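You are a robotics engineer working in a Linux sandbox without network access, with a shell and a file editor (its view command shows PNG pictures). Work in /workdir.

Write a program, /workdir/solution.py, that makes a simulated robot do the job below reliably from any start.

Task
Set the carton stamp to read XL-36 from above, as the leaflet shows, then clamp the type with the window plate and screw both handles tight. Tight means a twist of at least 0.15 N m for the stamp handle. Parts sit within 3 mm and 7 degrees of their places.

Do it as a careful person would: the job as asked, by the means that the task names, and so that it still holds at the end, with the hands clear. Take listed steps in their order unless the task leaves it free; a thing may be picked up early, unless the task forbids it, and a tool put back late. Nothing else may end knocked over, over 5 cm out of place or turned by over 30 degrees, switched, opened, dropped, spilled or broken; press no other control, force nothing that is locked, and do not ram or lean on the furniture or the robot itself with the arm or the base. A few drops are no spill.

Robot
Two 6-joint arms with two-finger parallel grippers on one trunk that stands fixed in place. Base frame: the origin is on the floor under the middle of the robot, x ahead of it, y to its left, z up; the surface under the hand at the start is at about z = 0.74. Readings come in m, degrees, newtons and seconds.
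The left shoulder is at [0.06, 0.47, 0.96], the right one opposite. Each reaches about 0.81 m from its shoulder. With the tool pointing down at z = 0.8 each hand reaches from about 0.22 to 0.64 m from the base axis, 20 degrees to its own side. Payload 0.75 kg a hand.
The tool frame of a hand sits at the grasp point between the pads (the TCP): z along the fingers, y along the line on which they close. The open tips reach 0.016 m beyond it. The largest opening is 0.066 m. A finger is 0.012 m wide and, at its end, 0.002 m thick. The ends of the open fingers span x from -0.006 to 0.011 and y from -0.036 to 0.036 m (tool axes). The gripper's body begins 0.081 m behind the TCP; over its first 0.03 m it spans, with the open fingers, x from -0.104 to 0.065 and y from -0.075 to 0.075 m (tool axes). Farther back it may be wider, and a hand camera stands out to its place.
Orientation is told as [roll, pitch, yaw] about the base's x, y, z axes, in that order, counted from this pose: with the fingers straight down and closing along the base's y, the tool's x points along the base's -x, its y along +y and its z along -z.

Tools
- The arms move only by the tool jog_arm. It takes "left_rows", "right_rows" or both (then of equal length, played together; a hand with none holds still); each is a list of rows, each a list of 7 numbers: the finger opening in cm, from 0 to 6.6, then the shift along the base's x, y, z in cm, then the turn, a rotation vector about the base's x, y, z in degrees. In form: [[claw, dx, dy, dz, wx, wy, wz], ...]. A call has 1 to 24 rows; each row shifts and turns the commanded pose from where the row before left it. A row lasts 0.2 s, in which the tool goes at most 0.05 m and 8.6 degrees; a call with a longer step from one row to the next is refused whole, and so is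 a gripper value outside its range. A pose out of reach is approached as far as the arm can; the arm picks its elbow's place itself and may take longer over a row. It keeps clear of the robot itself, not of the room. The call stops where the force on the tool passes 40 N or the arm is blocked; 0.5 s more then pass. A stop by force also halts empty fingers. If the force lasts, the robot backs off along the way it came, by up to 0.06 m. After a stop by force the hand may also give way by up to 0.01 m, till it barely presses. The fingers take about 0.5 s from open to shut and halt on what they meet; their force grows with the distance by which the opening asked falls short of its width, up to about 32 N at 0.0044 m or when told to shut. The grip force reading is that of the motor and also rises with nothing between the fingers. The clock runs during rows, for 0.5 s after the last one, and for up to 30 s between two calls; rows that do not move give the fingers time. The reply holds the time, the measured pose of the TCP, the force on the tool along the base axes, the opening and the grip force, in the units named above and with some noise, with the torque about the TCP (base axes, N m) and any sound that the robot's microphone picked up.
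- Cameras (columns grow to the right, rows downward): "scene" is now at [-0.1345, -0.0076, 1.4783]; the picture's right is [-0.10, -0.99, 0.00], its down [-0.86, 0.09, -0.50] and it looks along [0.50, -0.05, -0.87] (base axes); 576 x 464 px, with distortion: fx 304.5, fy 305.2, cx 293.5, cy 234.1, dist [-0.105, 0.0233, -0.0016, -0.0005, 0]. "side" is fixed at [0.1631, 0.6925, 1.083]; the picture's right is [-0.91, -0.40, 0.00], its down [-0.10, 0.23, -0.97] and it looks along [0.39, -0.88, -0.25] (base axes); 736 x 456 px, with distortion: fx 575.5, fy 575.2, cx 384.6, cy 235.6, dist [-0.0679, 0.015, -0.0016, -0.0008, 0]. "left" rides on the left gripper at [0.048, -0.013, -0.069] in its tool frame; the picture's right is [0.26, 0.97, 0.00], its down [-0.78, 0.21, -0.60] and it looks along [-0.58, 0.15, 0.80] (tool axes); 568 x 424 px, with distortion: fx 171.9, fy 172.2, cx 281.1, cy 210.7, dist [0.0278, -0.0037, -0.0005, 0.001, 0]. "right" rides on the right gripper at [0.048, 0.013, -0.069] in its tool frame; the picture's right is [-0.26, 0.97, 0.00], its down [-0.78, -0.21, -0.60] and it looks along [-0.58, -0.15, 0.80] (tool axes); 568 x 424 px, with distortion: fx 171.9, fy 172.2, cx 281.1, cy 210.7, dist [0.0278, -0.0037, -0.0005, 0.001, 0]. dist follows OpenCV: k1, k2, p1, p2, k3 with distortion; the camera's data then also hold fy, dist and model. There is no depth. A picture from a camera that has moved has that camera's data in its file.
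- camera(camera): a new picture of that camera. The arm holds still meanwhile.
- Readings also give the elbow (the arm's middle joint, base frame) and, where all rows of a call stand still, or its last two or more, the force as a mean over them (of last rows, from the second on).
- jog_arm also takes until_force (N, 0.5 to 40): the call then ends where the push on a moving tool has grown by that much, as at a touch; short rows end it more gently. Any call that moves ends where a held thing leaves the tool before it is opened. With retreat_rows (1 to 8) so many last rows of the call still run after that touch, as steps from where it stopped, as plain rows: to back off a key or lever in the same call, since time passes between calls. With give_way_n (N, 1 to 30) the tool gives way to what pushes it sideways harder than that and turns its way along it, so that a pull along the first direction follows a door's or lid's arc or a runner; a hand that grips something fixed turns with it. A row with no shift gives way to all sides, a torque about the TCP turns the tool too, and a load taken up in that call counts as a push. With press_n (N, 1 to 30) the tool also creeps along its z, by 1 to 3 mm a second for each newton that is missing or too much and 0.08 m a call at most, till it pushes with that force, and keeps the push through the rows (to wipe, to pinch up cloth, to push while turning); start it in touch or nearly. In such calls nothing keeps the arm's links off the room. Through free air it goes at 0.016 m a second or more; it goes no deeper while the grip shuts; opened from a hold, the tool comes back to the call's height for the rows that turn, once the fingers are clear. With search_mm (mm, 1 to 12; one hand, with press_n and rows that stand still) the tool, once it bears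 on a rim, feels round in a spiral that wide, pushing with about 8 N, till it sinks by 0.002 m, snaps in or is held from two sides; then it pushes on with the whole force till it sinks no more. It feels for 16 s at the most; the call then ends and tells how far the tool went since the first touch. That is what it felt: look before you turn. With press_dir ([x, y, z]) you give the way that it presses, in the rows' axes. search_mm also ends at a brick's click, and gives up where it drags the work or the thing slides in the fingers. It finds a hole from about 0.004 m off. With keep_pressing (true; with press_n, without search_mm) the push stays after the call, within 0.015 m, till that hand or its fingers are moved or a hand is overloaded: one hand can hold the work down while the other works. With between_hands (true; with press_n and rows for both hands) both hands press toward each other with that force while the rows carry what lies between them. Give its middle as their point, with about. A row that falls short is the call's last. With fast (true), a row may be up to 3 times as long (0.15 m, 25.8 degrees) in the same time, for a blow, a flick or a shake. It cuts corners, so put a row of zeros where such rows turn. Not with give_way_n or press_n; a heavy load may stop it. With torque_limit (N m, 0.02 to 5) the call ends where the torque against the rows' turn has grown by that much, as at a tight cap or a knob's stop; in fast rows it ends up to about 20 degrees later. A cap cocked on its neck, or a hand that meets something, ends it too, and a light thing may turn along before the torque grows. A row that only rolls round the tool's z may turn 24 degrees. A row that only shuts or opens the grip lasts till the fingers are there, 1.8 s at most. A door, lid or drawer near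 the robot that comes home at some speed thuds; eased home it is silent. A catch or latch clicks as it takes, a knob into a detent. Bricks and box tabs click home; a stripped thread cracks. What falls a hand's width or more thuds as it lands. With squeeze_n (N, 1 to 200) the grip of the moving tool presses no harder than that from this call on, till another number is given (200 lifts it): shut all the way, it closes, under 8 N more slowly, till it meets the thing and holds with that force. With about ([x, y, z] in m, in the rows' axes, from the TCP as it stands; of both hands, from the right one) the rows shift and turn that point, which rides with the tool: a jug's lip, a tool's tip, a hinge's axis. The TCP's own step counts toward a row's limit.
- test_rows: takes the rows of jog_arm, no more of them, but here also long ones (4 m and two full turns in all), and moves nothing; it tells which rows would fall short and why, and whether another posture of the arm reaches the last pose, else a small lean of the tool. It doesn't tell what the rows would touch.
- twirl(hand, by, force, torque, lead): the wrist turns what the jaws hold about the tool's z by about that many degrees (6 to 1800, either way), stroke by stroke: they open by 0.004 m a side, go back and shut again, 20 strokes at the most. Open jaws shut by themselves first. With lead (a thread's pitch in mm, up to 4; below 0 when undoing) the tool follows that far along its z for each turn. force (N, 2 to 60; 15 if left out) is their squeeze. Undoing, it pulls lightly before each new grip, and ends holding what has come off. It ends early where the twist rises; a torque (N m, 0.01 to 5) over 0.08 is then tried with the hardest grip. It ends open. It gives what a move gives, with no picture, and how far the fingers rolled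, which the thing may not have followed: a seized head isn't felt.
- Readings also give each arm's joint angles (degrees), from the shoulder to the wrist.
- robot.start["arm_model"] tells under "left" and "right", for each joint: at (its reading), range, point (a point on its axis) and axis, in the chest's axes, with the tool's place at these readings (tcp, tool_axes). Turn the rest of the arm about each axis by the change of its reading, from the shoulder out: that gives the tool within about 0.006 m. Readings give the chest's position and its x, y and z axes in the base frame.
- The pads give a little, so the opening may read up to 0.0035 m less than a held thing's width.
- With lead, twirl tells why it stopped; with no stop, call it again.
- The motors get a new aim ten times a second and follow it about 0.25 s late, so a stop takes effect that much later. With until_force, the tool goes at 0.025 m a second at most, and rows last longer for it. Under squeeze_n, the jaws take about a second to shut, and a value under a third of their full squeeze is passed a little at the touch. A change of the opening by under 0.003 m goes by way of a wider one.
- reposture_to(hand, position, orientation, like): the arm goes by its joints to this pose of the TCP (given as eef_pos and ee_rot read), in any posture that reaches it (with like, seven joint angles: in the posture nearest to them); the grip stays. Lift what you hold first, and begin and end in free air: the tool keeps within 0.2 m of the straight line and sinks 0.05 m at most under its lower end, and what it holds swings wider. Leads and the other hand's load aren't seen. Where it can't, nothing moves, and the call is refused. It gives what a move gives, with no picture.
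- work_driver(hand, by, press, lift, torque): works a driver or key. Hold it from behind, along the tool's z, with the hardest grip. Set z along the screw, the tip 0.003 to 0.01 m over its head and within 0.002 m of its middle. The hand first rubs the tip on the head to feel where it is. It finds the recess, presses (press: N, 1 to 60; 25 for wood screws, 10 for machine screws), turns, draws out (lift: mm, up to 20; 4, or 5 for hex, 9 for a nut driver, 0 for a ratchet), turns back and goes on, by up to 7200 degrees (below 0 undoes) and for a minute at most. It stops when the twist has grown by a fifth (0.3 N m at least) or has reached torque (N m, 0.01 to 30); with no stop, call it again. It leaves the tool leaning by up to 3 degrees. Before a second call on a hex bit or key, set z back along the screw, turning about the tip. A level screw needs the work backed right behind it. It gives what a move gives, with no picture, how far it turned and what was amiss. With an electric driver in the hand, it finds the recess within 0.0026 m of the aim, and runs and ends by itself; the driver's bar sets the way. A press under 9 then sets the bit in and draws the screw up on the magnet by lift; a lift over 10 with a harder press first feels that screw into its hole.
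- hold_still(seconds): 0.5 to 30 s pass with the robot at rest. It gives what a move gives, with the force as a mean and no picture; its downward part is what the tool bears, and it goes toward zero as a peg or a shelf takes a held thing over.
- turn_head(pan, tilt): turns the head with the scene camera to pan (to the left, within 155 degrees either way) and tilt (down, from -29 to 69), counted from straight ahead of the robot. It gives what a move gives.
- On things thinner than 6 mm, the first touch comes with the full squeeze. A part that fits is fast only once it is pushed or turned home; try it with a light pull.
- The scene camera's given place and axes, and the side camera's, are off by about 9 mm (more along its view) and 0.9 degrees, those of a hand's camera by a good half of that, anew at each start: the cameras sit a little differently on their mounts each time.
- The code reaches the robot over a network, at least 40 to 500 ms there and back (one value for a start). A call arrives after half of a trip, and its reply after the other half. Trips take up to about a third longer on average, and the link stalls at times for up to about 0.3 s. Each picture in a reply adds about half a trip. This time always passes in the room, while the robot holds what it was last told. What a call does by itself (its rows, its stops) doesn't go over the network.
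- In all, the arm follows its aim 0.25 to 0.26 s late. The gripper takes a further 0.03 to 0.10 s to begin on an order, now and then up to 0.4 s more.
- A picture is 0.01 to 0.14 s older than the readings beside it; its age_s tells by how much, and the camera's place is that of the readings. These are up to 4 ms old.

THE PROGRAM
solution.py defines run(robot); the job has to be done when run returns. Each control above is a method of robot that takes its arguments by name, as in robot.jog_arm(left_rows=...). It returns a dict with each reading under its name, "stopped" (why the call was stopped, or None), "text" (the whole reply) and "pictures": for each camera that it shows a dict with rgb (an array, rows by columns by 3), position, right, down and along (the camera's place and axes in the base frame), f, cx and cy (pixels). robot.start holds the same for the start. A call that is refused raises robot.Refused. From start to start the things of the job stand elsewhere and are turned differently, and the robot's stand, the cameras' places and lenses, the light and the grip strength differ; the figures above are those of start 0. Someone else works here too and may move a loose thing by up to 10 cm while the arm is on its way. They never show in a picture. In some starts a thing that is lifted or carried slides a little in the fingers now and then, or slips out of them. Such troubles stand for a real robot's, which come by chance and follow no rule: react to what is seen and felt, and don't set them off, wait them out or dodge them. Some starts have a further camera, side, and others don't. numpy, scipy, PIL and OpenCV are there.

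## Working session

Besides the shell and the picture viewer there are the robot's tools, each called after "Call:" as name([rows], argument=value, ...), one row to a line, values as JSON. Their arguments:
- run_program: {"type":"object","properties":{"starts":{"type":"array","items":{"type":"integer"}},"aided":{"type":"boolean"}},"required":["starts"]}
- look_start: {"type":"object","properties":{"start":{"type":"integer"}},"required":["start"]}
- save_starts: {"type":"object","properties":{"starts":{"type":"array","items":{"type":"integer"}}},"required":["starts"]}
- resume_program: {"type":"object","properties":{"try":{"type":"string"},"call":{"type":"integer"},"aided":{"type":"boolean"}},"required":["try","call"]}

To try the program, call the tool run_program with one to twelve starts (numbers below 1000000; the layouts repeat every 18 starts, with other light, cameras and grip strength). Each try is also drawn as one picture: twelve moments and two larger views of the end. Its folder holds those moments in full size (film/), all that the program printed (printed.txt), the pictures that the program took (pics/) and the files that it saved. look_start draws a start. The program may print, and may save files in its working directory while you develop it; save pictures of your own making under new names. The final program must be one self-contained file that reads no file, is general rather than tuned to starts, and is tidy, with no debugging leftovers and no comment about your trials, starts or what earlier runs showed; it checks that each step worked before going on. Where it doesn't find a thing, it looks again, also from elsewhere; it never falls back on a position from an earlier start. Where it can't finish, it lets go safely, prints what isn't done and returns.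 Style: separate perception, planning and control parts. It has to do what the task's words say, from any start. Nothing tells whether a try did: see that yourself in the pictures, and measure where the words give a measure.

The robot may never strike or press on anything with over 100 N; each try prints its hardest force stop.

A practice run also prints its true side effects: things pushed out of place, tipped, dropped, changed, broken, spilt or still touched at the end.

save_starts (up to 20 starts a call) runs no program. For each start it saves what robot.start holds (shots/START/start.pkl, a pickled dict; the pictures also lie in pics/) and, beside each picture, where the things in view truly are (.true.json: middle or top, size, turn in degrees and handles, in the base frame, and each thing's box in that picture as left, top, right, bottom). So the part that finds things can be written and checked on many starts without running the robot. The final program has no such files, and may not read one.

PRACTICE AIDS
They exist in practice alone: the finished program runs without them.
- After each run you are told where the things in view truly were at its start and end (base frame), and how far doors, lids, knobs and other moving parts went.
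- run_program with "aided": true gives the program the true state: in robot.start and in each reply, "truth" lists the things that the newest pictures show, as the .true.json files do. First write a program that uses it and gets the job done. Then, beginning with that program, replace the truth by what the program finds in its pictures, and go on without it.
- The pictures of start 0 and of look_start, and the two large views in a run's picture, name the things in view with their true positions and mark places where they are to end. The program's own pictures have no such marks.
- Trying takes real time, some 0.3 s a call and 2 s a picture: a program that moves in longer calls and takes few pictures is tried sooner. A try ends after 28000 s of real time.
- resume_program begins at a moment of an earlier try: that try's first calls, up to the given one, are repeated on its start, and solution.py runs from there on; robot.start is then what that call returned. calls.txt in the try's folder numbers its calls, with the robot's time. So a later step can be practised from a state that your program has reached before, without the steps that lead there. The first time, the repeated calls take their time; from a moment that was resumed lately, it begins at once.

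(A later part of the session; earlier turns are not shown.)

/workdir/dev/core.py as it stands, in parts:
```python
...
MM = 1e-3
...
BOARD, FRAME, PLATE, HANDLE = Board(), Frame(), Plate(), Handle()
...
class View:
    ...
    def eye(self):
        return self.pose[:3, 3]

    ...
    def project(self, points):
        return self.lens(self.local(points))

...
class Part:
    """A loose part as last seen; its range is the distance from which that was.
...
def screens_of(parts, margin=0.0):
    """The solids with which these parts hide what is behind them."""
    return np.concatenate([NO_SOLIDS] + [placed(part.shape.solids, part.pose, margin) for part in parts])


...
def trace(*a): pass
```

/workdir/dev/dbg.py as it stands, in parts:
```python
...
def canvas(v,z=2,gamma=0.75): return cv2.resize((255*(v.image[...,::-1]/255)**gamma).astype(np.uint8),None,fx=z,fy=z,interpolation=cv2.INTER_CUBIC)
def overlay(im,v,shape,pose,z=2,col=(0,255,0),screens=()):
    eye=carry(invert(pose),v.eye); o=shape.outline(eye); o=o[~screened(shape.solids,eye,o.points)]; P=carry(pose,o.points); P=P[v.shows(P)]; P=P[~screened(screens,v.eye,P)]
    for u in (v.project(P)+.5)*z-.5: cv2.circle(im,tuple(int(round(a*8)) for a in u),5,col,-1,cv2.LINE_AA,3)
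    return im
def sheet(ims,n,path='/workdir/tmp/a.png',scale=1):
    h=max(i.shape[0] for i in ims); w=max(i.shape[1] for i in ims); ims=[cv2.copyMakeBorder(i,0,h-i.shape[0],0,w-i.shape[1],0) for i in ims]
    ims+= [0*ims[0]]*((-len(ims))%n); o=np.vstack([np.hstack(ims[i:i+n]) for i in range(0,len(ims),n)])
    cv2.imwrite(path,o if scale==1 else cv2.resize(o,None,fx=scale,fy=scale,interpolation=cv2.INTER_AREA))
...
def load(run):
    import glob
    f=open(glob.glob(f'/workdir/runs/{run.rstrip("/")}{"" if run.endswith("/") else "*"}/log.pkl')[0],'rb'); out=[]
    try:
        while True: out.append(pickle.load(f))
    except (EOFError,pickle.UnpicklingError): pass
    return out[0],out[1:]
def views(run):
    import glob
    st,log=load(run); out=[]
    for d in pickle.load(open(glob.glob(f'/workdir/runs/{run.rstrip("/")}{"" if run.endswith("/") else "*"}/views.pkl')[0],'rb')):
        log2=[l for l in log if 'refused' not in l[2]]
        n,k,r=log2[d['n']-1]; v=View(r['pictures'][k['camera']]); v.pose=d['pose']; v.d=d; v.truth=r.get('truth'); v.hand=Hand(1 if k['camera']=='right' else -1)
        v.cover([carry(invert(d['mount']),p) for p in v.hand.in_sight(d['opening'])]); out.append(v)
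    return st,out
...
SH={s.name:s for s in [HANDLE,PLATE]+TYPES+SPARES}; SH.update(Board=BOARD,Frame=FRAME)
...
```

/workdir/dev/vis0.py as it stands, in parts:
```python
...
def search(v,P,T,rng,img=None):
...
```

```bash
cd /workdir && cat tmp/w3.py; cat tmp/f7.py; cat tmp/h1.py | head -40
```

```text
import sys,glob; sys.path.insert(0,'/workdir/dev')
from dbg import *
np.set_printoptions(precision=1)
for d in [d for p in sys.argv[1:] for d in sorted(glob.glob(f'/workdir/runs/{p}*'))]:
    r=d.split('/')[-1]; st,log=load(r+'/'); y0=[t for t in st['truth'] if t['name']=='stamp board'][0]['centre'][1]
    steps=[(int(l.split()[0]),l.split(None,3)[3].strip()) for l in open(d+'/trace.txt') if ' step ' in l]
    log=[l for l in log if 'refused' not in l[2]]
    def at(n,step=1):
        for i in range(min(n,len(log))-(step<0),len(log) if step>0 else 0,step):
            t=[t for t in log[i][2].get('truth',[]) if t['name']=='stamp frame']
            if t and log[i][0]=='camera': t=t[0]; return '%.0f,%.0f,%.0f'%((t['centre'][0]-.52)*1e3,(t['centre'][1]-y0)*1e3,t['yaw']+90)
    print(r[9:],*[f"{s.split()[0][:3]}{s.split()[2][0]}{s.split()[-1][0]}:{at(n)}" for n,s in steps if s.startswith(('laying','fitting the l','screwing','setting the stamp'))],'end',at(9999,-1))
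import sys,glob; sys.path.insert(0,'/workdir/dev')
from dbg import *
np.set_printoptions(precision=1)
r=sys.argv[1]; a0,a1=int(sys.argv[2]),int(sys.argv[3]); st,V=views(r+'/'); y0=[t for t in st['truth'] if t['name']=='stamp board'][0]['centre'][1]; O=np.array([.52,y0,.751]); G=V[a0-1].d['frame']
msg=[]; core.trace=lambda *a:msg.append(a[1:])
for i in range(a0,a1):
    v=V[i]; d=v.d; s=Site(shift(O)); s.landmarks=Landmarks(G); s.seated=[Part(SH[a],G@invert(d['frame'])@p) for a,p in d['seated']]; s.loose=[Part(SH[a],p,g) for a,p,g in d['loose']]
    for p in s.seated: p.inspected=True
    t0=time.time(); s.track_frame(v,[],True); G=s.frame; t=[t for t in v.truth if t['name']=='stamp frame']
    print(i,'%.1fs'%(time.time()-t0),np.r_[G[:2,3]/MM,np.degrees(np.arctan2(G[1,0],G[0,0]))],t and np.r_[(t[0]['centre'][:2]-O[:2])/MM,t[0]['yaw']+90],*(msg.pop() if msg else ()))
import sys,glob; sys.path.insert(0,'/workdir/dev')
from dbg import *
np.set_printoptions(precision=1)
INV={v:k for k,v in NAMES.items()}
# held estimate (before this view's measurement) against truth
for run in sys.argv[1:]:
  for d in sorted(glob.glob(f'/workdir/runs/{run}*')):
    r=d.split('/')[-1]; st,V=views(r+'/'); y0=[t for t in st['truth'] if t['name']=='stamp board'][0]['centre'][1]; O=np.array([.52,y0,.751]); out=[]; fr=[]
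    for i,v in enumerate(V):
        t=[t for t in v.truth or [] if t['name']=='stamp frame']
        if t:
            e=np.r_[(v.d['frame'][:2,3]+O[:2]-t[0]['centre'][:2])/MM,np.degrees(np.arctan2(v.d['frame'][1,0],v.d['frame'][0,0]))-t[0]['yaw']-90]
            if abs(e).max()>1.6: fr.append(i)
        if not v.d['held']: continue
        n,p=v.d['held']; s=SH[n]; c=carry(p,s.centre)+O
        T=[t for t in v.truth if shape_of(t['name']) is s and (t['name'] in NAMES or 'plate' in t['name'] or 'handle' in t['name'])]
        if not T: continue
        t=min(T,key=lambda t:np.linalg.norm(t['centre']-c)); e=(c-t['centre'])/MM
        if np.linalg.norm(e)>2.2: out.append(f"{i}{n[0]}{e}")
    print(r,'frame off:',fr,'held off:',*out)
```

```bash
cd /workdir && cat > tmp/w4.py <<'E'
import sys,glob; sys.path.insert(0,'/workdir/dev')
from dbg import *
np.set_printoptions(precision=1)
# believed against true frame, at each view where either changes by >0.8
for d in [d for p in sys.argv[1:] for d in sorted(glob.glob(f'/workdir/runs/{p}*'))]:
    r=d.split('/')[-1]; st,V=views(r+'/'); y0=[t for t in st['truth'] if t['name']=='stamp board'][0]['centre'][1]; O=np.array([.52,y0,.751])
    steps=[(int(l.split()[0]),l.split(None,3)[3].strip()) for l in open(d+'/trace.txt') if ' step ' in l]
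    lb=lt=np.zeros(3); out=[]
    for i,v in enumerate(V):
        t=[t for t in v.truth or [] if t['name']=='stamp frame']; G=v.d['frame']
        b=np.r_[G[:2,3]/MM,np.degrees(np.arctan2(G[1,0],G[0,0]))]; T=np.r_[(t[0]['centre'][:2]-O[:2])/MM,t[0]['yaw']+90] if t else lt
        s=[s for n,s in steps if n<v.d['n']][-1]
        if s.startswith('screw') and len(sys.argv)>2: break
        if abs(b-lb).max()>.8 or abs(T-lt).max()>1.1: out.append(f"{i}{s.split()[0][:3]}{s.split()[-1][0]} b{b[0]:.1f},{b[1]:.1f},{b[2]:.1f} t{T[0]:.0f},{T[1]:.0f},{T[2]:.0f} |"); lb,lt=b,T
    print(r[4:],*out)
E
python tmp/w4.py 030_start300 030_start304 030_start305 030_start306 030_start307; grep " frame " runs/030_start306/trace.txt | head -20
```

```text
start300 46layp b0.3,-2.7,0.0 t0,0,0 |
start304
start305
start306 44layp b1.0,-4.5,-0.1 t0,0,0 | 45layp b0.1,-3.9,0.1 t0,0,0 | 53layp b-0.8,-3.9,0.0 t-1,0,0 | 75fith b-1.0,-1.0,0.6 t-1,0,1 |
start307 9setL b-0.4,-1.3,-0.1 t0,0,0 | 10setL b-0.1,-0.1,0.1 t0,0,0 |
  67   137 frame 0.90/54 0.92/55 [ 0.2  0.1 -0.1]
  69   143 frame 0.85/116 0.85/115 [0.  0.2 0.1]
  71   146 frame 0.93/111 0.94/112 [0.1 0.4 0.1]
 210   392 frame 0.42/67 0.82/130 [ 1.  -4.5 -0.1]
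 212   401 frame 0.06/3 0.96/45 [-0.8  0.6  0.2]
 256   479 frame 0.00/0 1.00/25 [-0.9 -0.  -0.1]
 269   508 frame 0.87/54 0.97/60 [0.2 1.1 0.3]
 277   528 frame 0.76/22 1.00/30 [0.3 3.6 0.3]
 302   565 frame 0.87/54 0.97/60 [0.2 1.1 0.3]
 333   617 frame 0.00/0 1.00/25 [-0.   3.2  0.7]
 345   639 frame 0.34/23 1.00/68 [-0.2  2.8  0.6]
 352   652 frame 0.22/10 0.98/45 [-0.4  0.6  0.3]
 392   734 frame 0.45/32 0.97/70 [0.2 0.8 0.1]
 403   748 frame 0.14/8 0.98/57 [0.4 0.8 0.3]
 406   758 frame 0.70/69 0.83/82 [-0.3  0.5 -0.1]
 414   778 frame 0.85/77 0.89/81 [0.6 0.1 0.4]
 422   796 frame 0.84/77 0.88/80 [0.5 0.2 0.3]
 427   810 frame 0.86/80 0.93/86 [0.6 0.1 0.3]
 432   823 frame 0.86/79 0.92/84 [0.6 0.1 0.3]
 437   837 frame 0.70/64 0.90/84 [0.7 0.  0.3]
```

```bash
cd /workdir && python - <<'E'
import sys; sys.path.insert(0,'/workdir/dev')
from dbg import *
ims=[]
for run,i in (('030_start300',46),('030_start306',44)):
    V=views(run+'/')[1]; v=V[i]; d=v.d; z=2
    im=canvas(v,z); parts=[Part(SH[a],p) for a,p in d['seated']]
    scr=np.concatenate([BOARD.solids,screens_of(parts)]); overlay(im,v,FRAME,d['frame'],z,screens=scr); overlay(im,v,FRAME,np.eye(4),z,(0,0,255),screens=scr)
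    u=(v.project(np.array([0.02,-.01,.01]))*z).astype(int); ims.append(im[max(u[1]-230,0):u[1]+230,max(u[0]-320,0):u[0]+320])
sheet(ims,2)
E
grep -A12 "INJECTED plate" runs/030_start300/trace.txt | cut -c1-120;  grep -A12 "INJECTED plate" runs/030_start306/trace.txt | cut -c1-120
```

```text
 206   430 INJECTED plate [-0.2  0.3 68.9]
 206   430 mishap the right arm stopped: (emulated slip)
 211   436 frame 0.81/121 0.90/134 [ 0.1 -2.8 -0.1]
 211   436 look 46 r True [-0.1 -0.3 -0.1 -0.   0.  -0. ]
 213   443 look 47 r True [ 0.1 -0.2  0.5 -0.1  0.   0. ]
 213   443 step fitting the left handle
 215   452 look 48 r True [-0.1 -0.1  0.3  0.   0.   0. ]
 215   452 move handle left True [-95.2  30.1  24.5] True [ 0.2 67.3 43. ]
 219   466 frame 0.29/14 0.85/41 [ 6.6  3.4 -0.3]
 219   466 look 49 l True [-0.2 -0.5  0.   0.  -0.1  0.1]
 222   473 at grasp [ 0.9  1.3 -0.6 -0.4  0.5 -0.1]
 223   475 gripped 30.0 32.0
 226   482 frame 0.45/11 0.76/19 [-0.2  2.5 -0.3]
 205   387 INJECTED plate [ 0.1 -0.7 57.6]
 205   387 mishap the right arm stopped: (emulated slip)
 210   392 frame 0.42/67 0.82/130 [ 1.  -4.5 -0.1]
 210   392 look 44 r True [ 0.  -0.2  0.1  0.   0.  -0. ]
 212   401 frame 0.06/3 0.96/45 [-0.8  0.6  0.2]
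 212   401 look 45 r True [ 0.   0.1  0.1 -0.  -0.   0. ]
 212   401 move plate right True [ 0.3 -0.6 35. ] False [ 0.1 -3.9 35. ]
 215   420 look 46 r True [ 0.4 -0.2 -0.   0.   0.  -0. ]
 218   426 at grasp [0.1 0.2 0.6 0.1 0.  0.1]
 219   427 gripped 40.9 42.0
 222   431 look 47 r True [ 0.3 -0.2  0.1  0.   0.   0. ]
 222   431 held plate 0.94/396 0.94/396 [ 0.5  0.2 -0.1  0.  -0.1  0.2] False
 224   433 look 48 r True [-0.  -0.2  0.1  0.   0.  -0. ]
```

View /workdir/tmp/a.png

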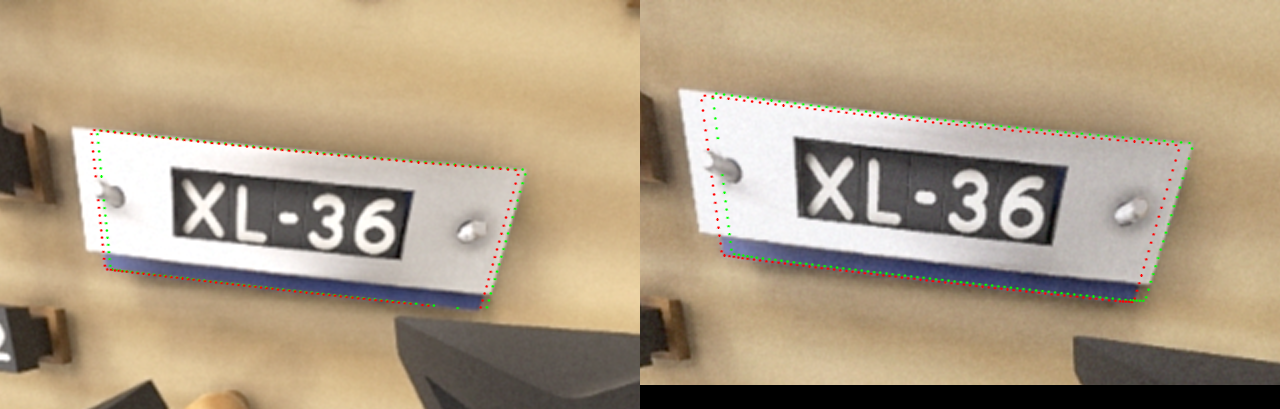

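```bash
cd /workdir && cat > tmp/s8.py <<'E'
import sys,glob,pickle,re
for d in sorted(glob.glob('/workdir/runs/0[23]*')):
    try: f=open(d+'/log.pkl','rb')
    except: continue
    pickle.load(f); n=0; out=[]
    try:
        while True:
            name,k,r=pickle.load(f); n+=1
            if r.get('stopped') or 'refused' in r: out.append((n,(r.get('stopped') or r.get('refused'))[:70]))
            t=r.get('text','')
            m=re.search(r'(?i)(sound|heard|thud|click)[^\n]*',t)
            if m: out.append((n,m.group(0)[:50]))
    except Exception as e: pass
    if out: print(d[-12:],out[:6])
E
python tmp/s8.py | cut -c1-330
```

```text
s/021_start2 [(64, 'stopped in row 7 (right hand): the torque grew by the amount asked; th')]
s/023_start2 [(90, 'stopped in row 11 (right hand): the torque grew by the amount asked; t'), (119, 'stopped in row 3 (right hand): the torque grew by the amount asked; th'), (129, 'stopped in row 5 (right hand): the held thing left the tool; the comma')]
s/025_start0 [(454, 'stopped in row 12 (left hand): the torque grew by the amount asked; th')]
s/025_start2 [(295, 'stopped in row 9 (right hand): the force on the tool passed its limit '), (297, 'stopped in row 5 (right hand): the force on the tool passed its limit ')]
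/026_start17 [(325, 'stopped in row 8 (right hand): the torque grew by the amount asked; th'), (516, 'stopped in row 8 (right hand): the torque grew by the amount asked; th'), (529, 'stopped in row 4 (right hand): the torque grew by the amount asked; th'), (541, 'stopped in row 5 (right hand): the torque grew by the amount asked
s/026_start3 [(303, 'stopped in row 7 (right hand): the torque grew by the amount asked; th'), (336, 'stopped in row 3 (right hand): the torque grew by the amount asked; th')]
s/026_start7 [(350, 'stopped in row 11 (left hand): the torque grew by the amount asked; th'), (435, 'stopped in row 5 (right hand): the torque grew by the amount asked; th')]
s/027_start1 [(326, 'stopped in row 8 (right hand): the torque grew by the amount asked; th')]
/027_start10 [(359, 'stopped in row 11 (left hand): the torque grew by the amount asked; th')]
/027_start11 [(441, 'stopped in row 3 (right hand): the torque grew by the amount asked; th'), (460, 'stopped in row 3 (right hand): the torque grew by the amount asked; th'), (473, 'stopped in row 5 (right hand): the torque grew by the amount asked; th')]
s/027_start4 [(454, 'stopped in row 3 (right hand): the torque grew by the amount asked; th')]
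s/027_start6 [(360, 'stopped in row 3 (right hand): the torque grew by the amount asked; th'), (379, 'stopped in row 3 (right hand): the torque grew by the amount asked; th'), (389, 'stopped in row 3 (right hand): the torque grew by the amount asked; th'), (403, 'stopped in row 3 (right hand): the torque grew by the amount asked
s/027_start9 [(385, 'stopped in row 3 (right hand): the torque grew by the amount asked; th')]
029_start205 [(198, 'stopped in row 9 (right hand): the held thing left the tool; the comma')]
```

```bash
cd /workdir && for s in 304 305 307; do echo "== $s"; grep  "INJECTED\| move \| step \|mishap" runs/030_start$s/trace.txt | grep -A4 INJECTED | cut -c1-130; done; cat tmp/t2.py | head -30; python tmp/w3.py 030
```

```text
== 304
 110   217 INJECTED - [ 18.  -41.1  83.8]
 110   217 mishap the right arm stopped: (emulated slip)
 123   247 move - right True [ 16.6 -41.9  33.9] True [0.  0.6 0. ]
 142   279 step setting the type 3
 142   279 move 3 left False [ 40.4 298.2   5. ] True [-70.  75.   0.]
--
 268   538 INJECTED handle [-17.5  59.3  90.6]
 268   538 mishap the left arm stopped: (emulated slip)
 275   549 move handle left False [-54.1  47.5  15.5] False [-184.   75.  -11.]
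 289   580 move handle left True [-183.4   74.3   13.5] True [ 0. 70. 43.]
 307   613 step fitting the right handle
== 305
 180   347 INJECTED 6 [72.9 98.6 79.2]
 180   347 mishap the left arm stopped: (emulated slip)
 187   361 move 6 left False [56.  93.2 15.9] True [-70.  30.   0.]
 200   390 move 6 right True [-69.9  29.2  16. ] True [  0.4 -35.2   0. ]
 205   403 move 6 right True [-71.2  29.4  15.7] True [ -0.  -35.1   0. ]
--
 270   516 INJECTED handle [-151.2   36.2   91.5]
 270   516 mishap the right arm stopped: (emulated slip)
 275   522 move handle right True [  26.8 -301.2   13.7] True [-0.1 70.  43. ]
 326   606 step fitting the right handle
 330   614 move handle right True [-155.3   35.    13.5] True [  0. -70.  43.]
== 307
 131   261 INJECTED 3 [-70.1  74.8  73.1]
 131   261 mishap the left arm stopped: (emulated slip)
 138   268 move 3 right True [-68.6  74.7  15.9] True [ -0.1 -15.4   0. ]
 160   309 step setting the type 6
 160   309 move 6 left False [-111.2  243.1   15.8] True [-70.  75.   0.]
--
 220   426 INJECTED plate [111.4 -67.1  68.3]
 220   426 mishap the right arm stopped: (emulated slip)
 227   438 move plate right True [112.3 -67.   12.6] True [-0.1 -0.1 35. ]
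 247   477 step fitting the left handle
 249   480 move handle right True [  57.1 -151.9   24.5] True [ 0.3 70.2 43. ]
import sys,glob; sys.path.insert(0,'/workdir/dev')
from dbg import *
run=sys.argv[1]; st,log=load(run+'/'); log=[l for l in log if 'refused' not in l[2]]; y0=round(float(sys.argv[2]),2) if len(sys.argv)>2 else [t for t in st['truth'] if t['name']=='stamp board'][0]['centre'][1]
on=False
for line in open(f'/workdir/runs/{run}/trace.txt'):
    l=line.split()
    if len(l)<3: continue
    if l[2]=='step':
        on=on or 'screwing' in l or 'setting' in l and 'stamp' in l; 
        if on: print('\n',l[5],l[-1],end=': '); down=l[-1]=='down'
    if not on: continue
    if l[2]=='turn' and not down: print(l[7],end=' ')
    if l[2]=='look':
        T=log[int(l[0])-1][2].get('truth') or []; H=sorted([t for t in T if t['name']=='stamp handle'],key=lambda t:-t['centre'][1]); F=[t for t in T if t['name']=='stamp frame']
        if F: print('['+' '.join('%.0f'%((t['yaw']-F[0]['yaw'])%360) for t in H)+' F%.0f,%.0f,%.0f]'%((F[0]['centre'][0]-.52)*1e3,(F[0]['centre'][1]-y0)*1e3,F[0]['yaw']+90),end=' ')
    if l[2] in('off','drag','mishap'): print('\n  ',*l[2:],end=' ')
print()
300 laywp:0,0,0 fitlh:0,0,0 scrld:1,0,0 scrrd:1,0,0 scrrs:1,0,0 scrls:1,0,0 scrlt:1,0,0 scrrt:1,0,0 setss:1,0,0 end 1,0,0
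301 end 0,0,0
302 laywp:0,0,0 fitlh:0,0,0 end -147,-13,120
303 end 0,0,0
304 laywp:0,0,0 fitlh:0,0,0 scrld:0,0,0 scrrd:1,-1,0 scrrs:1,-1,-1 scrls:0,-1,-1 scrlt:0,0,-1 scrrt:0,0,-1 setss:0,0,-1 end 1,1,-1
305 laywp:0,0,0 fitlh:0,0,0 scrld:0,0,0 scrrd:-2,1,1 scrrs:-1,1,1 scrls:-3,1,0 scrlt:-3,1,0 scrrt:-3,1,0 setss:-4,-5,-3 end 1,2,0
306 laywp:0,0,0 fitlh:-1,0,0 scrld:-1,0,1 scrrd:-1,-1,1 scrrs:0,0,2 scrls:0,0,1 scrlt:0,0,1 scrrt:1,0,1 setss:0,0,1 end 1,1,-1
307 laywp:0,0,0 fitlh:0,0,0 scrld:0,0,0 scrrd:-2,2,1 scrrs:-3,1,0 scrls:-4,1,-1 scrlt:-5,1,-1 scrrt:-5,1,-1 setss:-5,1,-1 end 2,-1,-1
```

```bash
cd /workdir && for s in 300 304 305 306 307; do python tmp/t2.py 030_start$s | grep -v "drag\|down:" | cut -c1-420; done; sed -n '/right handle tight/,/mishap/p' runs/030_start305/trace.txt | cut -c1-110
```

```text
 right snug: [298 59 F1,0,0] -0.16 -0.16 -0.12 -0.15 -0.15 -0.08 -0.08 -0.06 0.00 0.01 -0.06 [298 269 F1,0,0] -0.00 -0.10 -0.10 0.05 0.14 0.10 
 left snug: [298 196 F1,0,0] -0.15 -0.15 -0.01 -0.19 -0.12 -0.03 0.09 0.20 
 left tight: [192 196 F1,0,0] 0.08 0.09 0.23 0.27 0.24 0.05 -0.06 0.11 0.20 0.31 0.28 0.21 
 right tight: [152 196 F1,0,0] 0.45 0.45 
 stamp stood: [152 195 F1,0,0] 
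   off [-0.2 -0.2] [-0.5 -0.2] 

 right snug: [144 92 F1,-1,-1] -0.13 -0.16 -0.08 -0.02 -0.14 0.00 -0.05 0.00 -0.04 -0.08 -0.00 [144 299 F1,0,-1] -0.08 -0.09 -0.04 -0.11 -0.12 0.08 0.06 0.14 0.33 
 left snug: [143 178 F0,-1,-1] -0.02 -0.13 -0.18 -0.22 -0.09 -0.04 0.11 0.07 [39 179 F0,0,-1] -0.01 0.04 0.00 0.09 0.27 
 left tight: [338 179 F0,0,-1] 0.29 0.23 -0.02 0.32 0.42 
 right tight: [331 179 F0,0,-1] 0.36 0.14 0.36 0.45 
 stamp stood: [331 178 F0,0,-1] 
   off [ 1.8 -0.2] [-0.8 -0.2] [331 178 F0,0,-1] 
   off [-0.1 0.8] [-1.2 0.8] [330 178 F1,-1,0] 
   off [ 0.8 -1.9] [-0.8 -1.9] [332 179 F1,1,-1] 
   off [-1.3 1.6] [-0.8 1.6] [332 179 F2,-2,0] 
   off [-1.6 1.5] [-1.2 1.5] [332 178 F2,-2,0] 
   off [-0.2 0.6] [-1.2 0.6] [331 178 F2,-1,0] 
   off [ 0.3 -2. ] [-1. -2.] [332 179 F1,1,-1] 

 right snug: [184 34 F-1,1,1] 0.01 -0.02 -0.00 -0.03 -0.02 -0.01 0.02 -0.01 0.00 0.02 -0.01 0.05 0.02 -0.00 -0.02 -0.09 0.03 0.11 0.06 0.14 0.24 
 left snug: [184 115 F-3,1,0] -0.09 -0.08 -0.14 -0.09 0.02 -0.02 0.01 [91 115 F-3,1,0] -0.01 -0.04 -0.07 -0.02 0.07 0.04 0.08 [12 115 F-3,1,0] 0.10 0.17 
 left tight: [351 115 F-3,1,0] 0.16 0.29 0.15 0.08 -0.05 -0.05 0.14 0.25 -0.03 -0.09 0.30 0.25 0.21 [338 115 F-3,1,0] -0.09 0.12 0.14 0.03 -0.03 -0.07 0.24 0.13 
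 right tight: [338 115 F-3,1,0] 0.20 0.05 0.18 0.33 0.20 0.06 0.12 0.30 0.31 0.12 0.20 -0.02 
   mishap a handle is not between the fingers [339 115 F-4,-5,-3] [339 115 F-4,-5,-3] [339 115 F-4,-5,-3] 0.25 0.11 0.11 0.34 0.22 0.13 0.03 0.29 0.31 0.18 
 stamp stood: [339 113 F-4,-5,-3] 
   off [8.2 5.1] [2. 5.3] [339 113 F-4,-5,-3] 
   off [ 5.4 -3.1] [ 2.4 -3.1] [338 113 F-3,4,-1] 
   off [-1.3 2.7] [0.2 2.7] [338 113 F2,-2,1] 
   off [ 0.7 -0.8] [-0.3 -0.8] 

 right snug: [312 297 F0,0,2] -0.06 -0.18 -0.17 -0.21 -0.25 -0.12 -0.10 0.02 -0.06 -0.01 [312 157 F0,0,2] -0.04 -0.12 -0.07 -0.08 -0.10 -0.01 0.09 0.12 
 left snug: [313 47 F0,0,1] -0.04 -0.13 -0.12 0.12 -0.18 -0.12 -0.01 -0.05 0.06 [187 47 F0,0,1] -0.03 -0.03 0.01 -0.01 0.10 0.49 
 left tight: [108 47 F0,0,1] 0.37 0.05 0.30 0.50 
 right tight: [108 47 F1,0,1] 0.37 -0.01 0.23 0.41 
 stamp stood: [108 46 F0,0,1] 
   off [-0.1 -0.1] [ 2.1 -0. ] [108 46 F0,0,1] 
   off [ 0.2 -1.9] [-1.7 -1.9] [108 46 F2,1,-1] 
   off [10.7 7.4] [4.7 7.5] [108 46 F-8,-8,-3] 
   off [4. 3.7] [1.2 3.7] [108 45 F-2,-4,-1] 
   off [0.2 0. ] [-2.3 0.1] [108 44 F2,0,-1] 
   off [ 1.2 -1.3] [-2.5 -1.3] [108 44 F2,1,-1] 
   off [ 1.7 -2.1] [-1.2 -2.1] [108 44 F1,1,-1] 

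 right snug: [305 64 F-3,1,0] -0.03 -0.00 -0.02 -0.04 -0.03 -0.04 0.02 -0.06 -0.03 -0.02 -0.02 0.05 -0.02 0.03 0.00 0.07 0.11 -0.01 0.13 0.13 
 left snug: [305 147 F-4,1,-1] -0.21 -0.14 -0.21 -0.26 -0.15 -0.00 [221 147 F-4,2,0] -0.11 -0.15 -0.14 -0.16 -0.07 -0.02 [141 148 F-4,1,-1] 0.00 -0.08 -0.03 0.12 0.19 
 left tight: [99 148 F-5,1,-1] -0.11 0.18 0.36 0.29 
 right tight: [99 148 F-5,1,-1] 0.32 0.18 0.35 0.50 
 stamp stood: [99 144 F-5,1,-1] 
   off [ 6.5 -0.7] [ 5. -0.7] [99 144 F-5,1,-1] 
   off [0.1 0.5] [3.8 0.6] [99 142 F-1,0,1] 
   off [-0.6 -2.2] [ 0.6 -2.2] [107 142 F1,3,0] 
   off [1.7 4.5] [3.9 4.5] [104 142 F-2,-4,1] 
   off [ 1.8 -6.7] [ 9.3 -6.5] [111 142 F-4,7,3] 
   off [ 3.6 -5.8] [-0.3 -5.8] [113 142 F0,6,-2] 
   off [0.5 1.3] [-1.7 1.3] [113 139 F2,-1,-1] 
 634  1285 step screwing the right handle tight
 637  1292 frame 0.65/131 0.73/147 [-0.5 -0.5 -0.5]
 637  1292 look 109 r True [ 0.   0.1  0.  -0.1  0.1  0.1]
 640  1298 turn 7.0 z 36.50 twist 0.20 30.7 [ 1.  -0.1  0.6  0.1 -0.1  1.3]
 641  1299 turn 7.0 z 36.50 twist 0.05 30.2 [ 1.1  0.1  0.3 -0.1 -0.1  0.7]
 642  1301 turn 7.0 z 36.50 twist 0.18 30.0 [-0.3  0.4  0.   0.1  0.   1.5]
 643  1303 turn 7.0 z 36.50 twist 0.33 30.2 [ 0.2  0.5 -0.2  0.  -0.1  2.3]
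 644  1304 turn 7.0 z 36.50 twist 0.20 30.7 [ 0.1  0.6 -0.1 -0.  -0.1  1.3]
 645  1306 turn 7.0 z 36.50 twist 0.06 30.5 [ 0.5  1.  -0.5  0.1  0.1  0.6]
 646  1308 turn 7.0 z 36.50 twist 0.12 30.0 [-0.5  2.3 -0.2  0.2 -0.1  1.3]
 647  1309 turn 7.0 z 36.50 twist 0.30 30.0 [-1.3  3.2 -0.3  0.2 -0.2  2.5]
 648  1311 turn 7.0 z 36.50 twist 0.31 30.2 [-1.6  4.8 -0.3  0.5 -0.3  2.5]
 649  1312 turn 7.0 z 36.50 twist 0.12 29.3 [-2.1  7.3 -0.   0.7 -0.4  1.8]
 650  1314 turn 7.0 z 36.50 twist 0.20 28.8 [-1.9  9.  -0.1  0.7 -0.5  2.3]
 651  1316 turn 7.0 z 36.50 twist -0.02 0.0 [-7.3 16.7  1.6  1.1 -0.5  1.8]
 651  1316 mishap a handle is not between the fingers
```

```bash
cd /workdir && for s in 306 307; do echo == $s; sed -n '/setting the stamp/,$p' runs/030_start$s/trace.txt | grep " drag \| off \| look " | cut -c12-100 | sed 's/look \([0-9]*\) \(.\).*/look \2/' | awk '{printf "%s | ", $0; if (NR%3==0) print ""}' | sed 's/  */ /g; s/drag //g' | head -32; done
```

```text
== 306
look r | off [-0.1 -0.1] [ 2.1 -0. ] | look l | 
[0. 0. 2.5] [0. 0. 2.5] [-1.7 0.3 1. ] | [0. 0. 2.5] [0. 0. 4.] [-1.9 0.6 0.3] | [0. 0. 2.5] [0. 0. 6.2] [-2.6 0. 3. ] | 
[ 2.1 -0. 2.5] [4. 0. 6.2] [2.3 1.2 1.1] | [ 2.1 -0. 2.5] [ 4. -1.2 6.2] [2.4 1.7 0.9] | [ 2.1 -0. 2.5] [ 4. -2.9 7.8] [3.4 1.4 1.2] | 
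[ 2.1 -0. 2.5] [ 2.6 -4.3 7.8] [4.6 0.9 2.2] | [ 2.1 -0. 2.5] [ 0.1 -5.2 7.8] [4.2 1.4 1.1] | [ 2.1 -0. 2.5] [-2. -6.6 7.8] [2.9 1.7 1.3] | 
[ 2.1 -0. 2.5] [-2.9 -8.4 7.8] [2.6 0.2 4.8] | [ 2.1 -0. 2.5] [-2.9 -8.4 5.5] [3.8 1.2 1.1] | [ 2.1 -0. 2.5] [-4.6 -9.6 5.5] [3.6 1.3 1.3] | 
[ 2.1 -0. 2.5] [ -6.2 -11. 5.5] [1.9 1.2 2.7] | [ 2.1 -0. 2.5] [ -6.2 -12.2 5.5] [1.7 1.3 2.2] | [ 2.1 -0. 2.5] [ -6.2 -13.5 5.5] [2.9 0.9 2.4] | 
[ 2.1 -0. 2.5] [ -7. -14.5 5.5] [3.5 0.5 2.4] | [ 2.1 -0. 2.5] [ -8.4 -14.5 5.5] [2.9 1.1 1.7] | [ 2.1 -0. 0. ] [ -8.4 -14.5 3.8] [ 4.1 -0.3 3.9] | 
[ 2.1 -0. 0. ] [-10.3 -14.5 0.3] [3.9 0.6 1.8] | [ 2.1 -0. 0. ] [-12.1 -14.5 -1.5] [2.8 0.6 1.6] | [ 2.1 -0. 0. ] [-12.1 -14.5 -3. ] [2.9 0.4 1.4] | 
[ 2.1 -0. 0. ] [-12.1 -14.5 -4.4] [3. 0.2 1.2] | [ 2.1 -0. 0. ] [-12.1 -14.5 -5.6] [3.5 0. 1.1] | [ 2.1 -0. 0. ] [-12.1 -14.5 -6.7] [3.5 0. 1.1] | 
[ 2.1 -0. 0. ] [-12.1 -14.5 -7.9] [3.3 0.1 1.1] | [ 2.1 -0. 0. ] [-12.1 -14.5 -8.9] [ 3.6 -0. 1. ] | [ 2.1 -0. 0. ] [-13.7 -14.5 -10. ] [ 3.5 -0.1 1. ] | 
[ 2.1 -0. 0. ] [-13.7 -14.5 -11. ] [ 3.4 -0.1 0.8] | [ 2.1 -0. 0. ] [-13.7 -14.5 -12. ] [ 3.6 -0.2 0.8] | [ 2.1 -0. 0. ] [-15.2 -14.5 -12.8] [ 3.4 -0.2 0.8] | 
look l | off [ 0.2 -1.9] [-1.7 -1.9] | look l | 
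[0. 0. 2.5] [0. 0. 2.5] [-0.5 0.3 0.2] | [0. 0. 2.5] [0. 0. 4.8] [-0.7 0.3 0.2] | [0. 0. 2.5] [0. 0. 7.1] [-2.3 0.4 0.3] | 
[0. 0. 2.5] [0. 0. 9.2] [-2.3 0.4 0.4] | [0. 0. 2.5] [ 0. 0. 11.3] [-2.8 0.6 0.3] | [0. 0. 2.5] [ 0. 0. 13.5] [-3.7 1.6 2.7] | 
[-1.7 -1.9 2.5] [ 2. -3.5 13.5] [0.4 1.5 3.3] | [-1.7 -1.9 2.5] [-0.2 -6.8 13.5] [ 0.9 -0.6 7.8] | [-1.7 -1.9 2.5] [-1.9 -7.7 10. ] [2.9 1.5 2.7] | 
[-1.7 -1.9 2.5] [ -5.1 -10. 10. ] [3.1 2.3 1.1] | [-1.7 -1.9 2.5] [ -8.2 -12.6 10. ] [1.6 2.2 1.7] | [-1.7 -1.9 2.5] [-10.7 -15.7 10. ] [1.2 2.3 1.5] | 
[-1.7 -1.9 2.5] [-13. -19. 10.] [1.2 1.9 1.6] | [-1.7 -1.9 2.5] [-15.5 -22.1 10. ] [0.9 1.1 4. ] | [-1.7 -1.9 2.5] [-18.1 -25.1 10. ] [0.8 0.7 2.5] | 
[-1.7 -1.9 2.5] [-20.6 -27.7 10. ] [1. 0.2 3.1] | [-1.7 -1.9 2.5] [-23.3 -29.8 10. ] [ -7. -11.3 2.1] | [-1.7 -1.9 2.5] [-21.3 -26.3 10. ] [-10.8 -11.1 3.5] | 
[-1.7 -1.9 2.5] [-18.5 -23.4 10. ] [ -9.4 -10.7 1.7] | [-1.7 -1.9 2.5] [-15.9 -20.4 10. ] [ -9.4 -10.6 1.6] | [-1.7 -1.9 0. ] [-13.3 -17.4 9.5] [ -9.2 -10.7 1.5] | 
[-1.7 -1.9 0. ] [-10.7 -14.4 9. ] [ -9.6 -10.4 1.8] | [-1.7 -1.9 0. ] [ -8. -11.5 8.3] [ -8.2 -10.8 2.4] | [-1.7 -1.9 0. ] [-5.7 -8.4 7.5] [ -8.5 -10.5 2.1] | 
[-1.7 -1.9 0. ] [-3.3 -5.3 6.7] [ -8.3 -10.7 1.8] | [-1.7 -1.9 0. ] [-0.9 -2.1 6.1] [ -8.6 -10.4 1.8] | [-1.7 -1.9 0. ] [1.6 0.9 5.5] [-8.1 -9.3 1.1] | 
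[-1.7 -1.9 0. ] [4.2 3.9 5. ] [-8. -9.2 1.2] | [-1.7 -1.9 0. ] [6.7 7. 4.5] [-7.6 -9.2 0.9] | [-1.7 -1.9 0. ] [ 9.2 10.1 4.1] [-7.7 -9. 0.9] | 
[-1.7 -1.9 0. ] [11.8 13.1 3.7] [-7.6 -9. 0.9] | [-1.7 -1.9 0. ] [14.3 16.2 3.4] [-6.7 -8.3 1.3] | look l | 
off [10.7 7.4] [4.7 7.5] | look r | [0. 0. 2.5] [0. 0. 2.5] [-0.3 0.1 0. ] | 
[0. 0. 2.5] [0. 0. 5.] [-0.5 0.2 0.1] | [0. 0. 2.5] [0. 0. 7.4] [-2.3 0.7 1.9] | [6.7 4.4 2.5] [3.7 1.5 7.4] [ 0.1 -0.2 1.3] | 
[6.7 4.4 2.5] [7. 3.8 7.4] [ 3.5 -0.5 1.3] | [6.7 4.4 2.5] [9.2 7.2 7.4] [ 8.1 -0.7 0.6] | [6.7 4.4 2.5] [ 8.2 10.8 8.8] [ 9.1 -0.4 0.7] | 
[6.7 4.4 2.5] [ 6.4 14.1 10. ] [9.7 2.4 2.9] | [6.7 4.4 2.5] [ 3.4 16.2 10. ] [9. 1.3 0.3] | [6.7 4.4 2.5] [ 1.4 19. 12. ] [7.7 3.5 3.7] | 
[6.7 4.4 2.5] [ 0.3 19.9 12. ] [8.5 4.7 5.1] | [6.7 4.4 2.5] [-1.5 19.9 9.4] [6.9 2.9 0.5] | [6.7 4.4 2.5] [-1.5 21.4 11.4] [6.2 4.1 2.5] | 
[6.7 4.4 0. ] [-1.5 21.4 8.9] [6.9 4.8 3.5] | [6.7 4.4 0. ] [-1.5 21.4 5.4] [8.1 4.4 0.6] | look r | 
off [4. 3.7] [1.2 3.7] | look r | [0. 0. 2.5] [0. 0. 2.5] [-1.1 -0. -0.5] | 
[0. 0. 2.5] [0. 0. 5.5] [-1.5 -0.3 -0.2] | [0. 0. 2.5] [0. 0. 8.3] [-2.2 0.8 1.4] | [0. 0. 2.5] [0. 0. 9.4] [-2.6 0.5 1.1] | 
[0. 0. 2.5] [ 0. 0. 10.8] [-4. 1.3 2.8] | [0. 0. 2.5] [ 4. 0. 10.8] [-1.7 0.8 2.9] | [4. 3.7 2.5] [ 7.6 1.8 10.8] [2.4 0.8 4.2] | 
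== 307
look r | off [ 6.5 -0.7] [ 5. -0.7] | look r | 
[0. 0. 2.5] [0. 0. 2.5] [-1.1 0.2 0.4] | [0. 0. 2.5] [0. 0. 4.6] [-1.8 0.2 1.3] | [0. 0. 2.5] [0. 0. 5.9] [-1.5 0.7 2.5] | 
[ 6.5 -0.7 2.5] [ 3.9 -0.7 5.9] [-0.5 0.4 2.7] | [ 6.5 -0.7 2.5] [ 7.9 -1.4 5.9] [2. 0.4 3.1] | [ 6.5 -0.7 2.5] [11.8 -2.3 5.9] [ 5.3 -0.1 2.6] | 
[ 6.5 -0.7 2.5] [12.9 -2.9 5.9] [ 9.1 -0.7 1.7] | [ 6.5 -0.7 2.5] [10.3 -2.9 5.9] [ 8.5 -1.6 0.8] | [ 6.5 -0.7 2.5] [ 8.3 -2. 7.6] [ 6.5 -1.4 0.9] | 
[ 6.5 -0.7 2.5] [ 8.3 -1.4 9.2] [ 5.3 -0.9 1.3] | [ 6.5 -0.7 2.5] [ 9.4 -1.4 9.2] [ 5.5 -0.4 2.9] | [ 6.5 -0.7 2.5] [10.4 -1.4 9.2] [5.5 0.9 6. ] | 
[ 6.5 -0.7 2.5] [11.3 -2.9 5.7] [ 5.8 -1. 2.7] | [ 6.5 -0.7 2.5] [12.3 -2.9 5.7] [ 8.3 -1.3 2.2] | [ 6.5 -0.7 2.5] [10.5 -2.9 5.7] [ 7.8 -1.6 1.7] | 
[ 6.5 -0.7 2.5] [ 9.2 -2. 5.7] [ 7.4 -1.5 1.7] | [ 6.5 -0.7 2.5] [ 8.2 -1.3 5.7] [ 7.5 -1.6 1.6] | [ 6.5 -0.7 0. ] [ 8.2 -1.3 4.1] [ 6.5 -1.3 1.5] | 
[ 6.5 -0.7 0. ] [ 8.2 -1.3 2.6] [ 7. -1.3 1.5] | [ 6.5 -0.7 0. ] [ 8.2 -1.3 1.1] [ 7.8 -1.2 1.3] | [ 6.5 -0.7 0. ] [ 8.2 -1.3 -0.2] [ 7.8 -1.2 1.3] | 
[ 6.5 -0.7 0. ] [ 8.2 -1.3 -1.5] [ 7.9 -1.1 1.2] | [ 6.5 -0.7 0. ] [ 8.2 -1.3 -2.7] [ 7.9 -1.1 1.2] | [ 6.5 -0.7 0. ] [ 8.2 -1.3 -3.9] [ 7.9 -1.1 1.2] | 
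[ 6.5 -0.7 0. ] [ 8.2 -1.3 -5.2] [ 8.2 -1. 1.3] | [ 6.5 -0.7 0. ] [ 6.5 -1.3 -6.5] [ 8. -1. 1.2] | [ 6.5 -0.7 0. ] [ 4.9 -1.3 -7.6] [ 8.2 -1. 1.1] | 
[ 6.5 -0.7 0. ] [ 3.2 -1.3 -8.7] [ 8. -1.2 1.1] | [ 6.5 -0.7 0. ] [ 1.6 -1.3 -9.8] [ 7.9 -1.1 1. ] | [ 6.5 -0.7 0. ] [ 1.6 -1.3 -10.8] [ 7.9 -1.1 1. ] | 
[ 6.5 -0.7 0. ] [ 1.6 -1.3 -11.8] [ 7.9 -1.1 0.9] | look r | off [0.1 0.5] [3.8 0.6] | 
look r | [0. 0. 2.5] [0. 0. 2.5] [-0.3 -0.1 0.1] | [0. 0. 2.5] [0. 0. 4.9] [-0.6 -0.2 -0. ] | 
[0. 0. 2.5] [0. 0. 7.4] [-1.7 -0.3 0.2] | [0. 0. 2.5] [0. 0. 9.7] [-2.1 -0.6 0.5] | [0. 0. 2.5] [ 0. 0. 11.7] [-2.5 -1.4 1.7] | 
[3.8 0.6 2.5] [ 3.8 1.2 11.7] [ 1. -0.1 0.5] | [3.8 0.6 2.5] [ 6.6 1.9 13.7] [ 6.4 -2. 6.4] | [3.8 0.6 2.5] [ 4.6 3.8 10.8] [ 9.6 -2.2 8.4] | 
[3.8 0.6 2.5] [1.9 5.1 8.1] [2.5 1.7 1.5] | [3.8 0.6 2.5] [3.2 3.9 8.1] [5. 0.2 6.7] | [3.8 0.6 2.5] [2. 3.9 4.3] [2.5 3. 0.8] | 
[3.8 0.6 2.5] [3.3 1.5 6. ] [1.7 3.3 0.7] | [3.8 0.6 2.5] [ 5.4 -1.3 7.9] [-0.1 2.7 0.7] | [3.8 0.6 2.5] [ 8.6 -3.1 9.3] [1. 1.2 4.1] | 
[3.8 0.6 2.5] [11.3 -3.7 7.7] [2.2 3. 1.4] | [3.8 0.6 2.5] [12.9 -6.2 7.7] [2.6 2.9 0.9] | [3.8 0.6 2.5] [14.1 -8.6 9.4] [1.2 2.7 0.8] | 
[3.8 0.6 2.5] [ 16.6 -10.6 11.1] [3.9 0.8 6. ] | [3.8 0.6 2.5] [ 16.6 -10.6 7.6] [4.9 1.5 4.8] | [3.8 0.6 0. ] [ 16.6 -10.6 3.6] [5.1 2.1 2.2] | 
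[3.8 0.6 0. ] [ 16.6 -12.2 1.3] [4.6 2.1 2. ] | [3.8 0.6 0. ] [ 16.6 -13.7 -0.7] [4.1 2.6 0.8] | [3.8 0.6 0. ] [ 16.6 -15.7 -1.5] [4.1 2.4 0.8] | 
[3.8 0.6 0. ] [ 16.6 -17.6 -2.4] [3.6 2. 0.9] | [3.8 0.6 0. ] [ 16.6 -17.6 -3.4] [3.1 1.8 1.1] | [3.8 0.6 0. ] [ 16.6 -17.6 -4.4] [3.2 1.7 0.9] | 
[3.8 0.6 0. ] [ 16.6 -17.6 -5.4] [3.3 1.7 0.8] | [3.8 0.6 0. ] [ 16.6 -17.6 -6.4] [3.4 1.7 0.7] | look r | 
off [-0.6 -2.2] [ 0.6 -2.2] | look l | [0. 0. 2.5] [0. 0. 2.5] [-1.1 0.4 -0.1] | 
[0. 0. 2.5] [0. 0. 5.1] [-2.3 -0.1 1.2] | [0. 0. 2.5] [0. 0. 6.4] [-2.3 0.3 0.7] | [0. 0. 2.5] [0. 0. 8.2] [-2.3 0.3 0.9] | 
[0. 0. 2.5] [0. 0. 9.8] [-2.7 0.3 1.9] | [ 0.6 -2.2 2.5] [ 3.2 -2.4 9.8] [1.3 0.2 2. ] | [ 0.6 -2.2 2.5] [ 2.5 -4.9 9.8] [ 2.2 -0.2 2.7] | 
[ 0.6 -2.2 2.5] [ 0.9 -6.9 9.8] [ 3.2 -2.6 7.9] | [ 0.6 -2.2 2.5] [-0.9 -6.9 6.2] [3.1 0.6 1.2] | [ 0.6 -2.2 2.5] [-3.3 -9.6 6.2] [3. 0.1 2. ] | 
[ 0.6 -2.2 2.5] [ -5.8 -11.9 6.2] [ 2.8 -1.3 5.3] | [ 0.6 -2.2 2.5] [ -7.9 -12.8 3.4] [2.2 0. 1.5] | [ 0.6 -2.2 2.5] [ -9.5 -15.1 3.4] [3.2 0.1 1.6] | 
[ 0.6 -2.2 2.5] [-12. -17.4 3.4] [ 3. -0. 1.7] | [ 0.6 -2.2 2.5] [-14.4 -19.6 3.4] [ 3.4 -0.1 1.4] | [ 0.6 -2.2 2.5] [-17.2 -21.7 3.4] [ 3. -0.2 1.4] | 
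[ 0.6 -2.2 2.5] [-19.6 -23.7 3.4] [ 1. -1. 2.6] | [ 0.6 -2.2 2.5] [-19.6 -24.9 3.4] [ 3. -1.4 2.5] | [ 0.6 -2.2 2.5] [-21.9 -25.7 3.4] [-2.5 -7.9 4.5] | 
[ 0.6 -2.2 0. ] [-20.4 -22.8 1.1] [-2.1 -6.8 1.5] | [ 0.6 -2.2 0. ] [-18.4 -19.5 0. ] [-2.3 -6.8 1.6] | [ 0.6 -2.2 0. ] [-16.4 -16.3 -1.1] [-3.5 -6.5 2. ] | 
[ 0.6 -2.2 0. ] [-13.8 -13.5 -2.4] [-3.4 -6.5 1.9] | [ 0.6 -2.2 0. ] [-11.2 -10.8 -3.6] [-3.4 -6.5 1.9] | [ 0.6 -2.2 0. ] [-8.6 -8. -4.9] [-3.1 -6.5 1.8] | 
[ 0.6 -2.2 0. ] [-6.1 -5.1 -6.1] [-3.6 -6.5 2. ] | [ 0.6 -2.2 0. ] [-3.4 -2.4 -7.4] [-3.6 -6.5 1.8] | [ 0.6 -2.2 0. ] [-0.7 0.3 -8.5] [-3.4 -6.6 1.4] | 
```

```bash
cd /workdir && python tmp/w3.py 029 | sed 's/laywp:[^ ]* fitlh:[^ ]* //'; python - <<'E'
import pickle,glob
st=pickle.load(open(glob.glob('/workdir/runs/030_start300/log.pkl')[0],'rb'))
for t in st['truth']:
    if 'frame' in t['name'] or 'plate' in t['name'] or 'handle' in t['name']: print(t)
E
```

```text
193 scrld:0,0,0 scrrd:0,1,0 scrrs:0,1,0 scrls:0,1,0 scrlt:-1,2,0 scrrt:-2,5,0 setss:-1,5,0 end 2,4,-2
194 scrld:0,0,0 scrrd:1,0,0 scrrs:1,0,0 scrls:1,1,-1 scrlt:1,2,-1 scrrt:1,2,-1 setss:0,2,-2 end 2,0,-1
195 scrld:0,0,0 scrrd:1,0,0 scrrs:1,0,0 scrls:1,1,0 scrlt:1,1,0 scrrt:1,1,0 setss:1,1,0 end 1,1,0
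196 scrld:0,0,0 scrrd:1,0,0 scrrs:0,0,-1 scrls:0,0,-1 scrlt:0,1,0 scrrt:0,1,0 setss:0,1,0 end 0,1,0
197 scrld:0,1,0 scrrd:-1,2,1 scrrs:-2,1,-1 scrls:-3,1,-1 scrlt:-3,1,-1 scrrt:-3,1,-1 setss:-3,1,-1 end -2,0,-1
198 scrld:0,0,0 scrrd:0,0,1 scrrs:1,1,1 scrls:1,1,1 scrlt:1,1,1 scrrt:1,2,1 setss:1,2,1 end 1,0,1
200 scrld:0,0,0 scrrd:1,2,0 scrrs:2,2,0 scrls:1,2,-1 scrlt:1,2,-1 scrrt:1,2,-1 setss:1,2,-1 end 1,1,0
201 scrld:0,0,0 scrrd:0,1,-1 scrrs:1,1,0 scrls:1,1,-1 scrlt:-2,2,0 scrrt:-2,2,0 setss:-3,2,0 end 0,0,0
205 laywp:0,0,0 end 0,0,0
206 laywp:0,0,0 end 0,0,0
207 scrld:0,0,0 scrrd:-1,0,0 scrrs:0,1,0 scrls:-1,0,-1 scrlt:0,0,-1 scrrt:0,0,-1 setss:0,0,-1 end 1,0,0
208 scrld:0,0,0 scrrd:1,0,0 scrrs:1,0,0 scrls:0,0,0 scrlt:1,0,-1 scrrt:1,0,-1 setss:1,0,-2 end 2,0,0
{'name': 'window plate', 'centre': [0.64, -0.09, 0.763], 'size': [0.17, 0.042, 0.005], 'yaw': -90.0, 'tilt': 0, 'foot_top_z': [0.761, 0.766]}
{'name': 'stamp handle', 'centre': [0.425, 0.01, 0.775], 'size': [0.032, 0.032, 0.049], 'yaw': 78.0, 'tilt': 0, 'foot_top_z': [0.751, 0.8]}
{'name': 'stamp handle', 'centre': [0.582, -0.383, 0.755], 'size': [0.032, 0.032, 0.049], 'yaw': 28.0, 'tilt': 78, 'foot_top_z': [0.73, 0.781]}
{'name': 'stamp frame', 'centre': [0.52, -0.02, 0.775], 'size': [0.18, 0.054, 0.049], 'yaw': -90.0, 'tilt': 0, 'foot_top_z': [0.751, 0.8]}
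```

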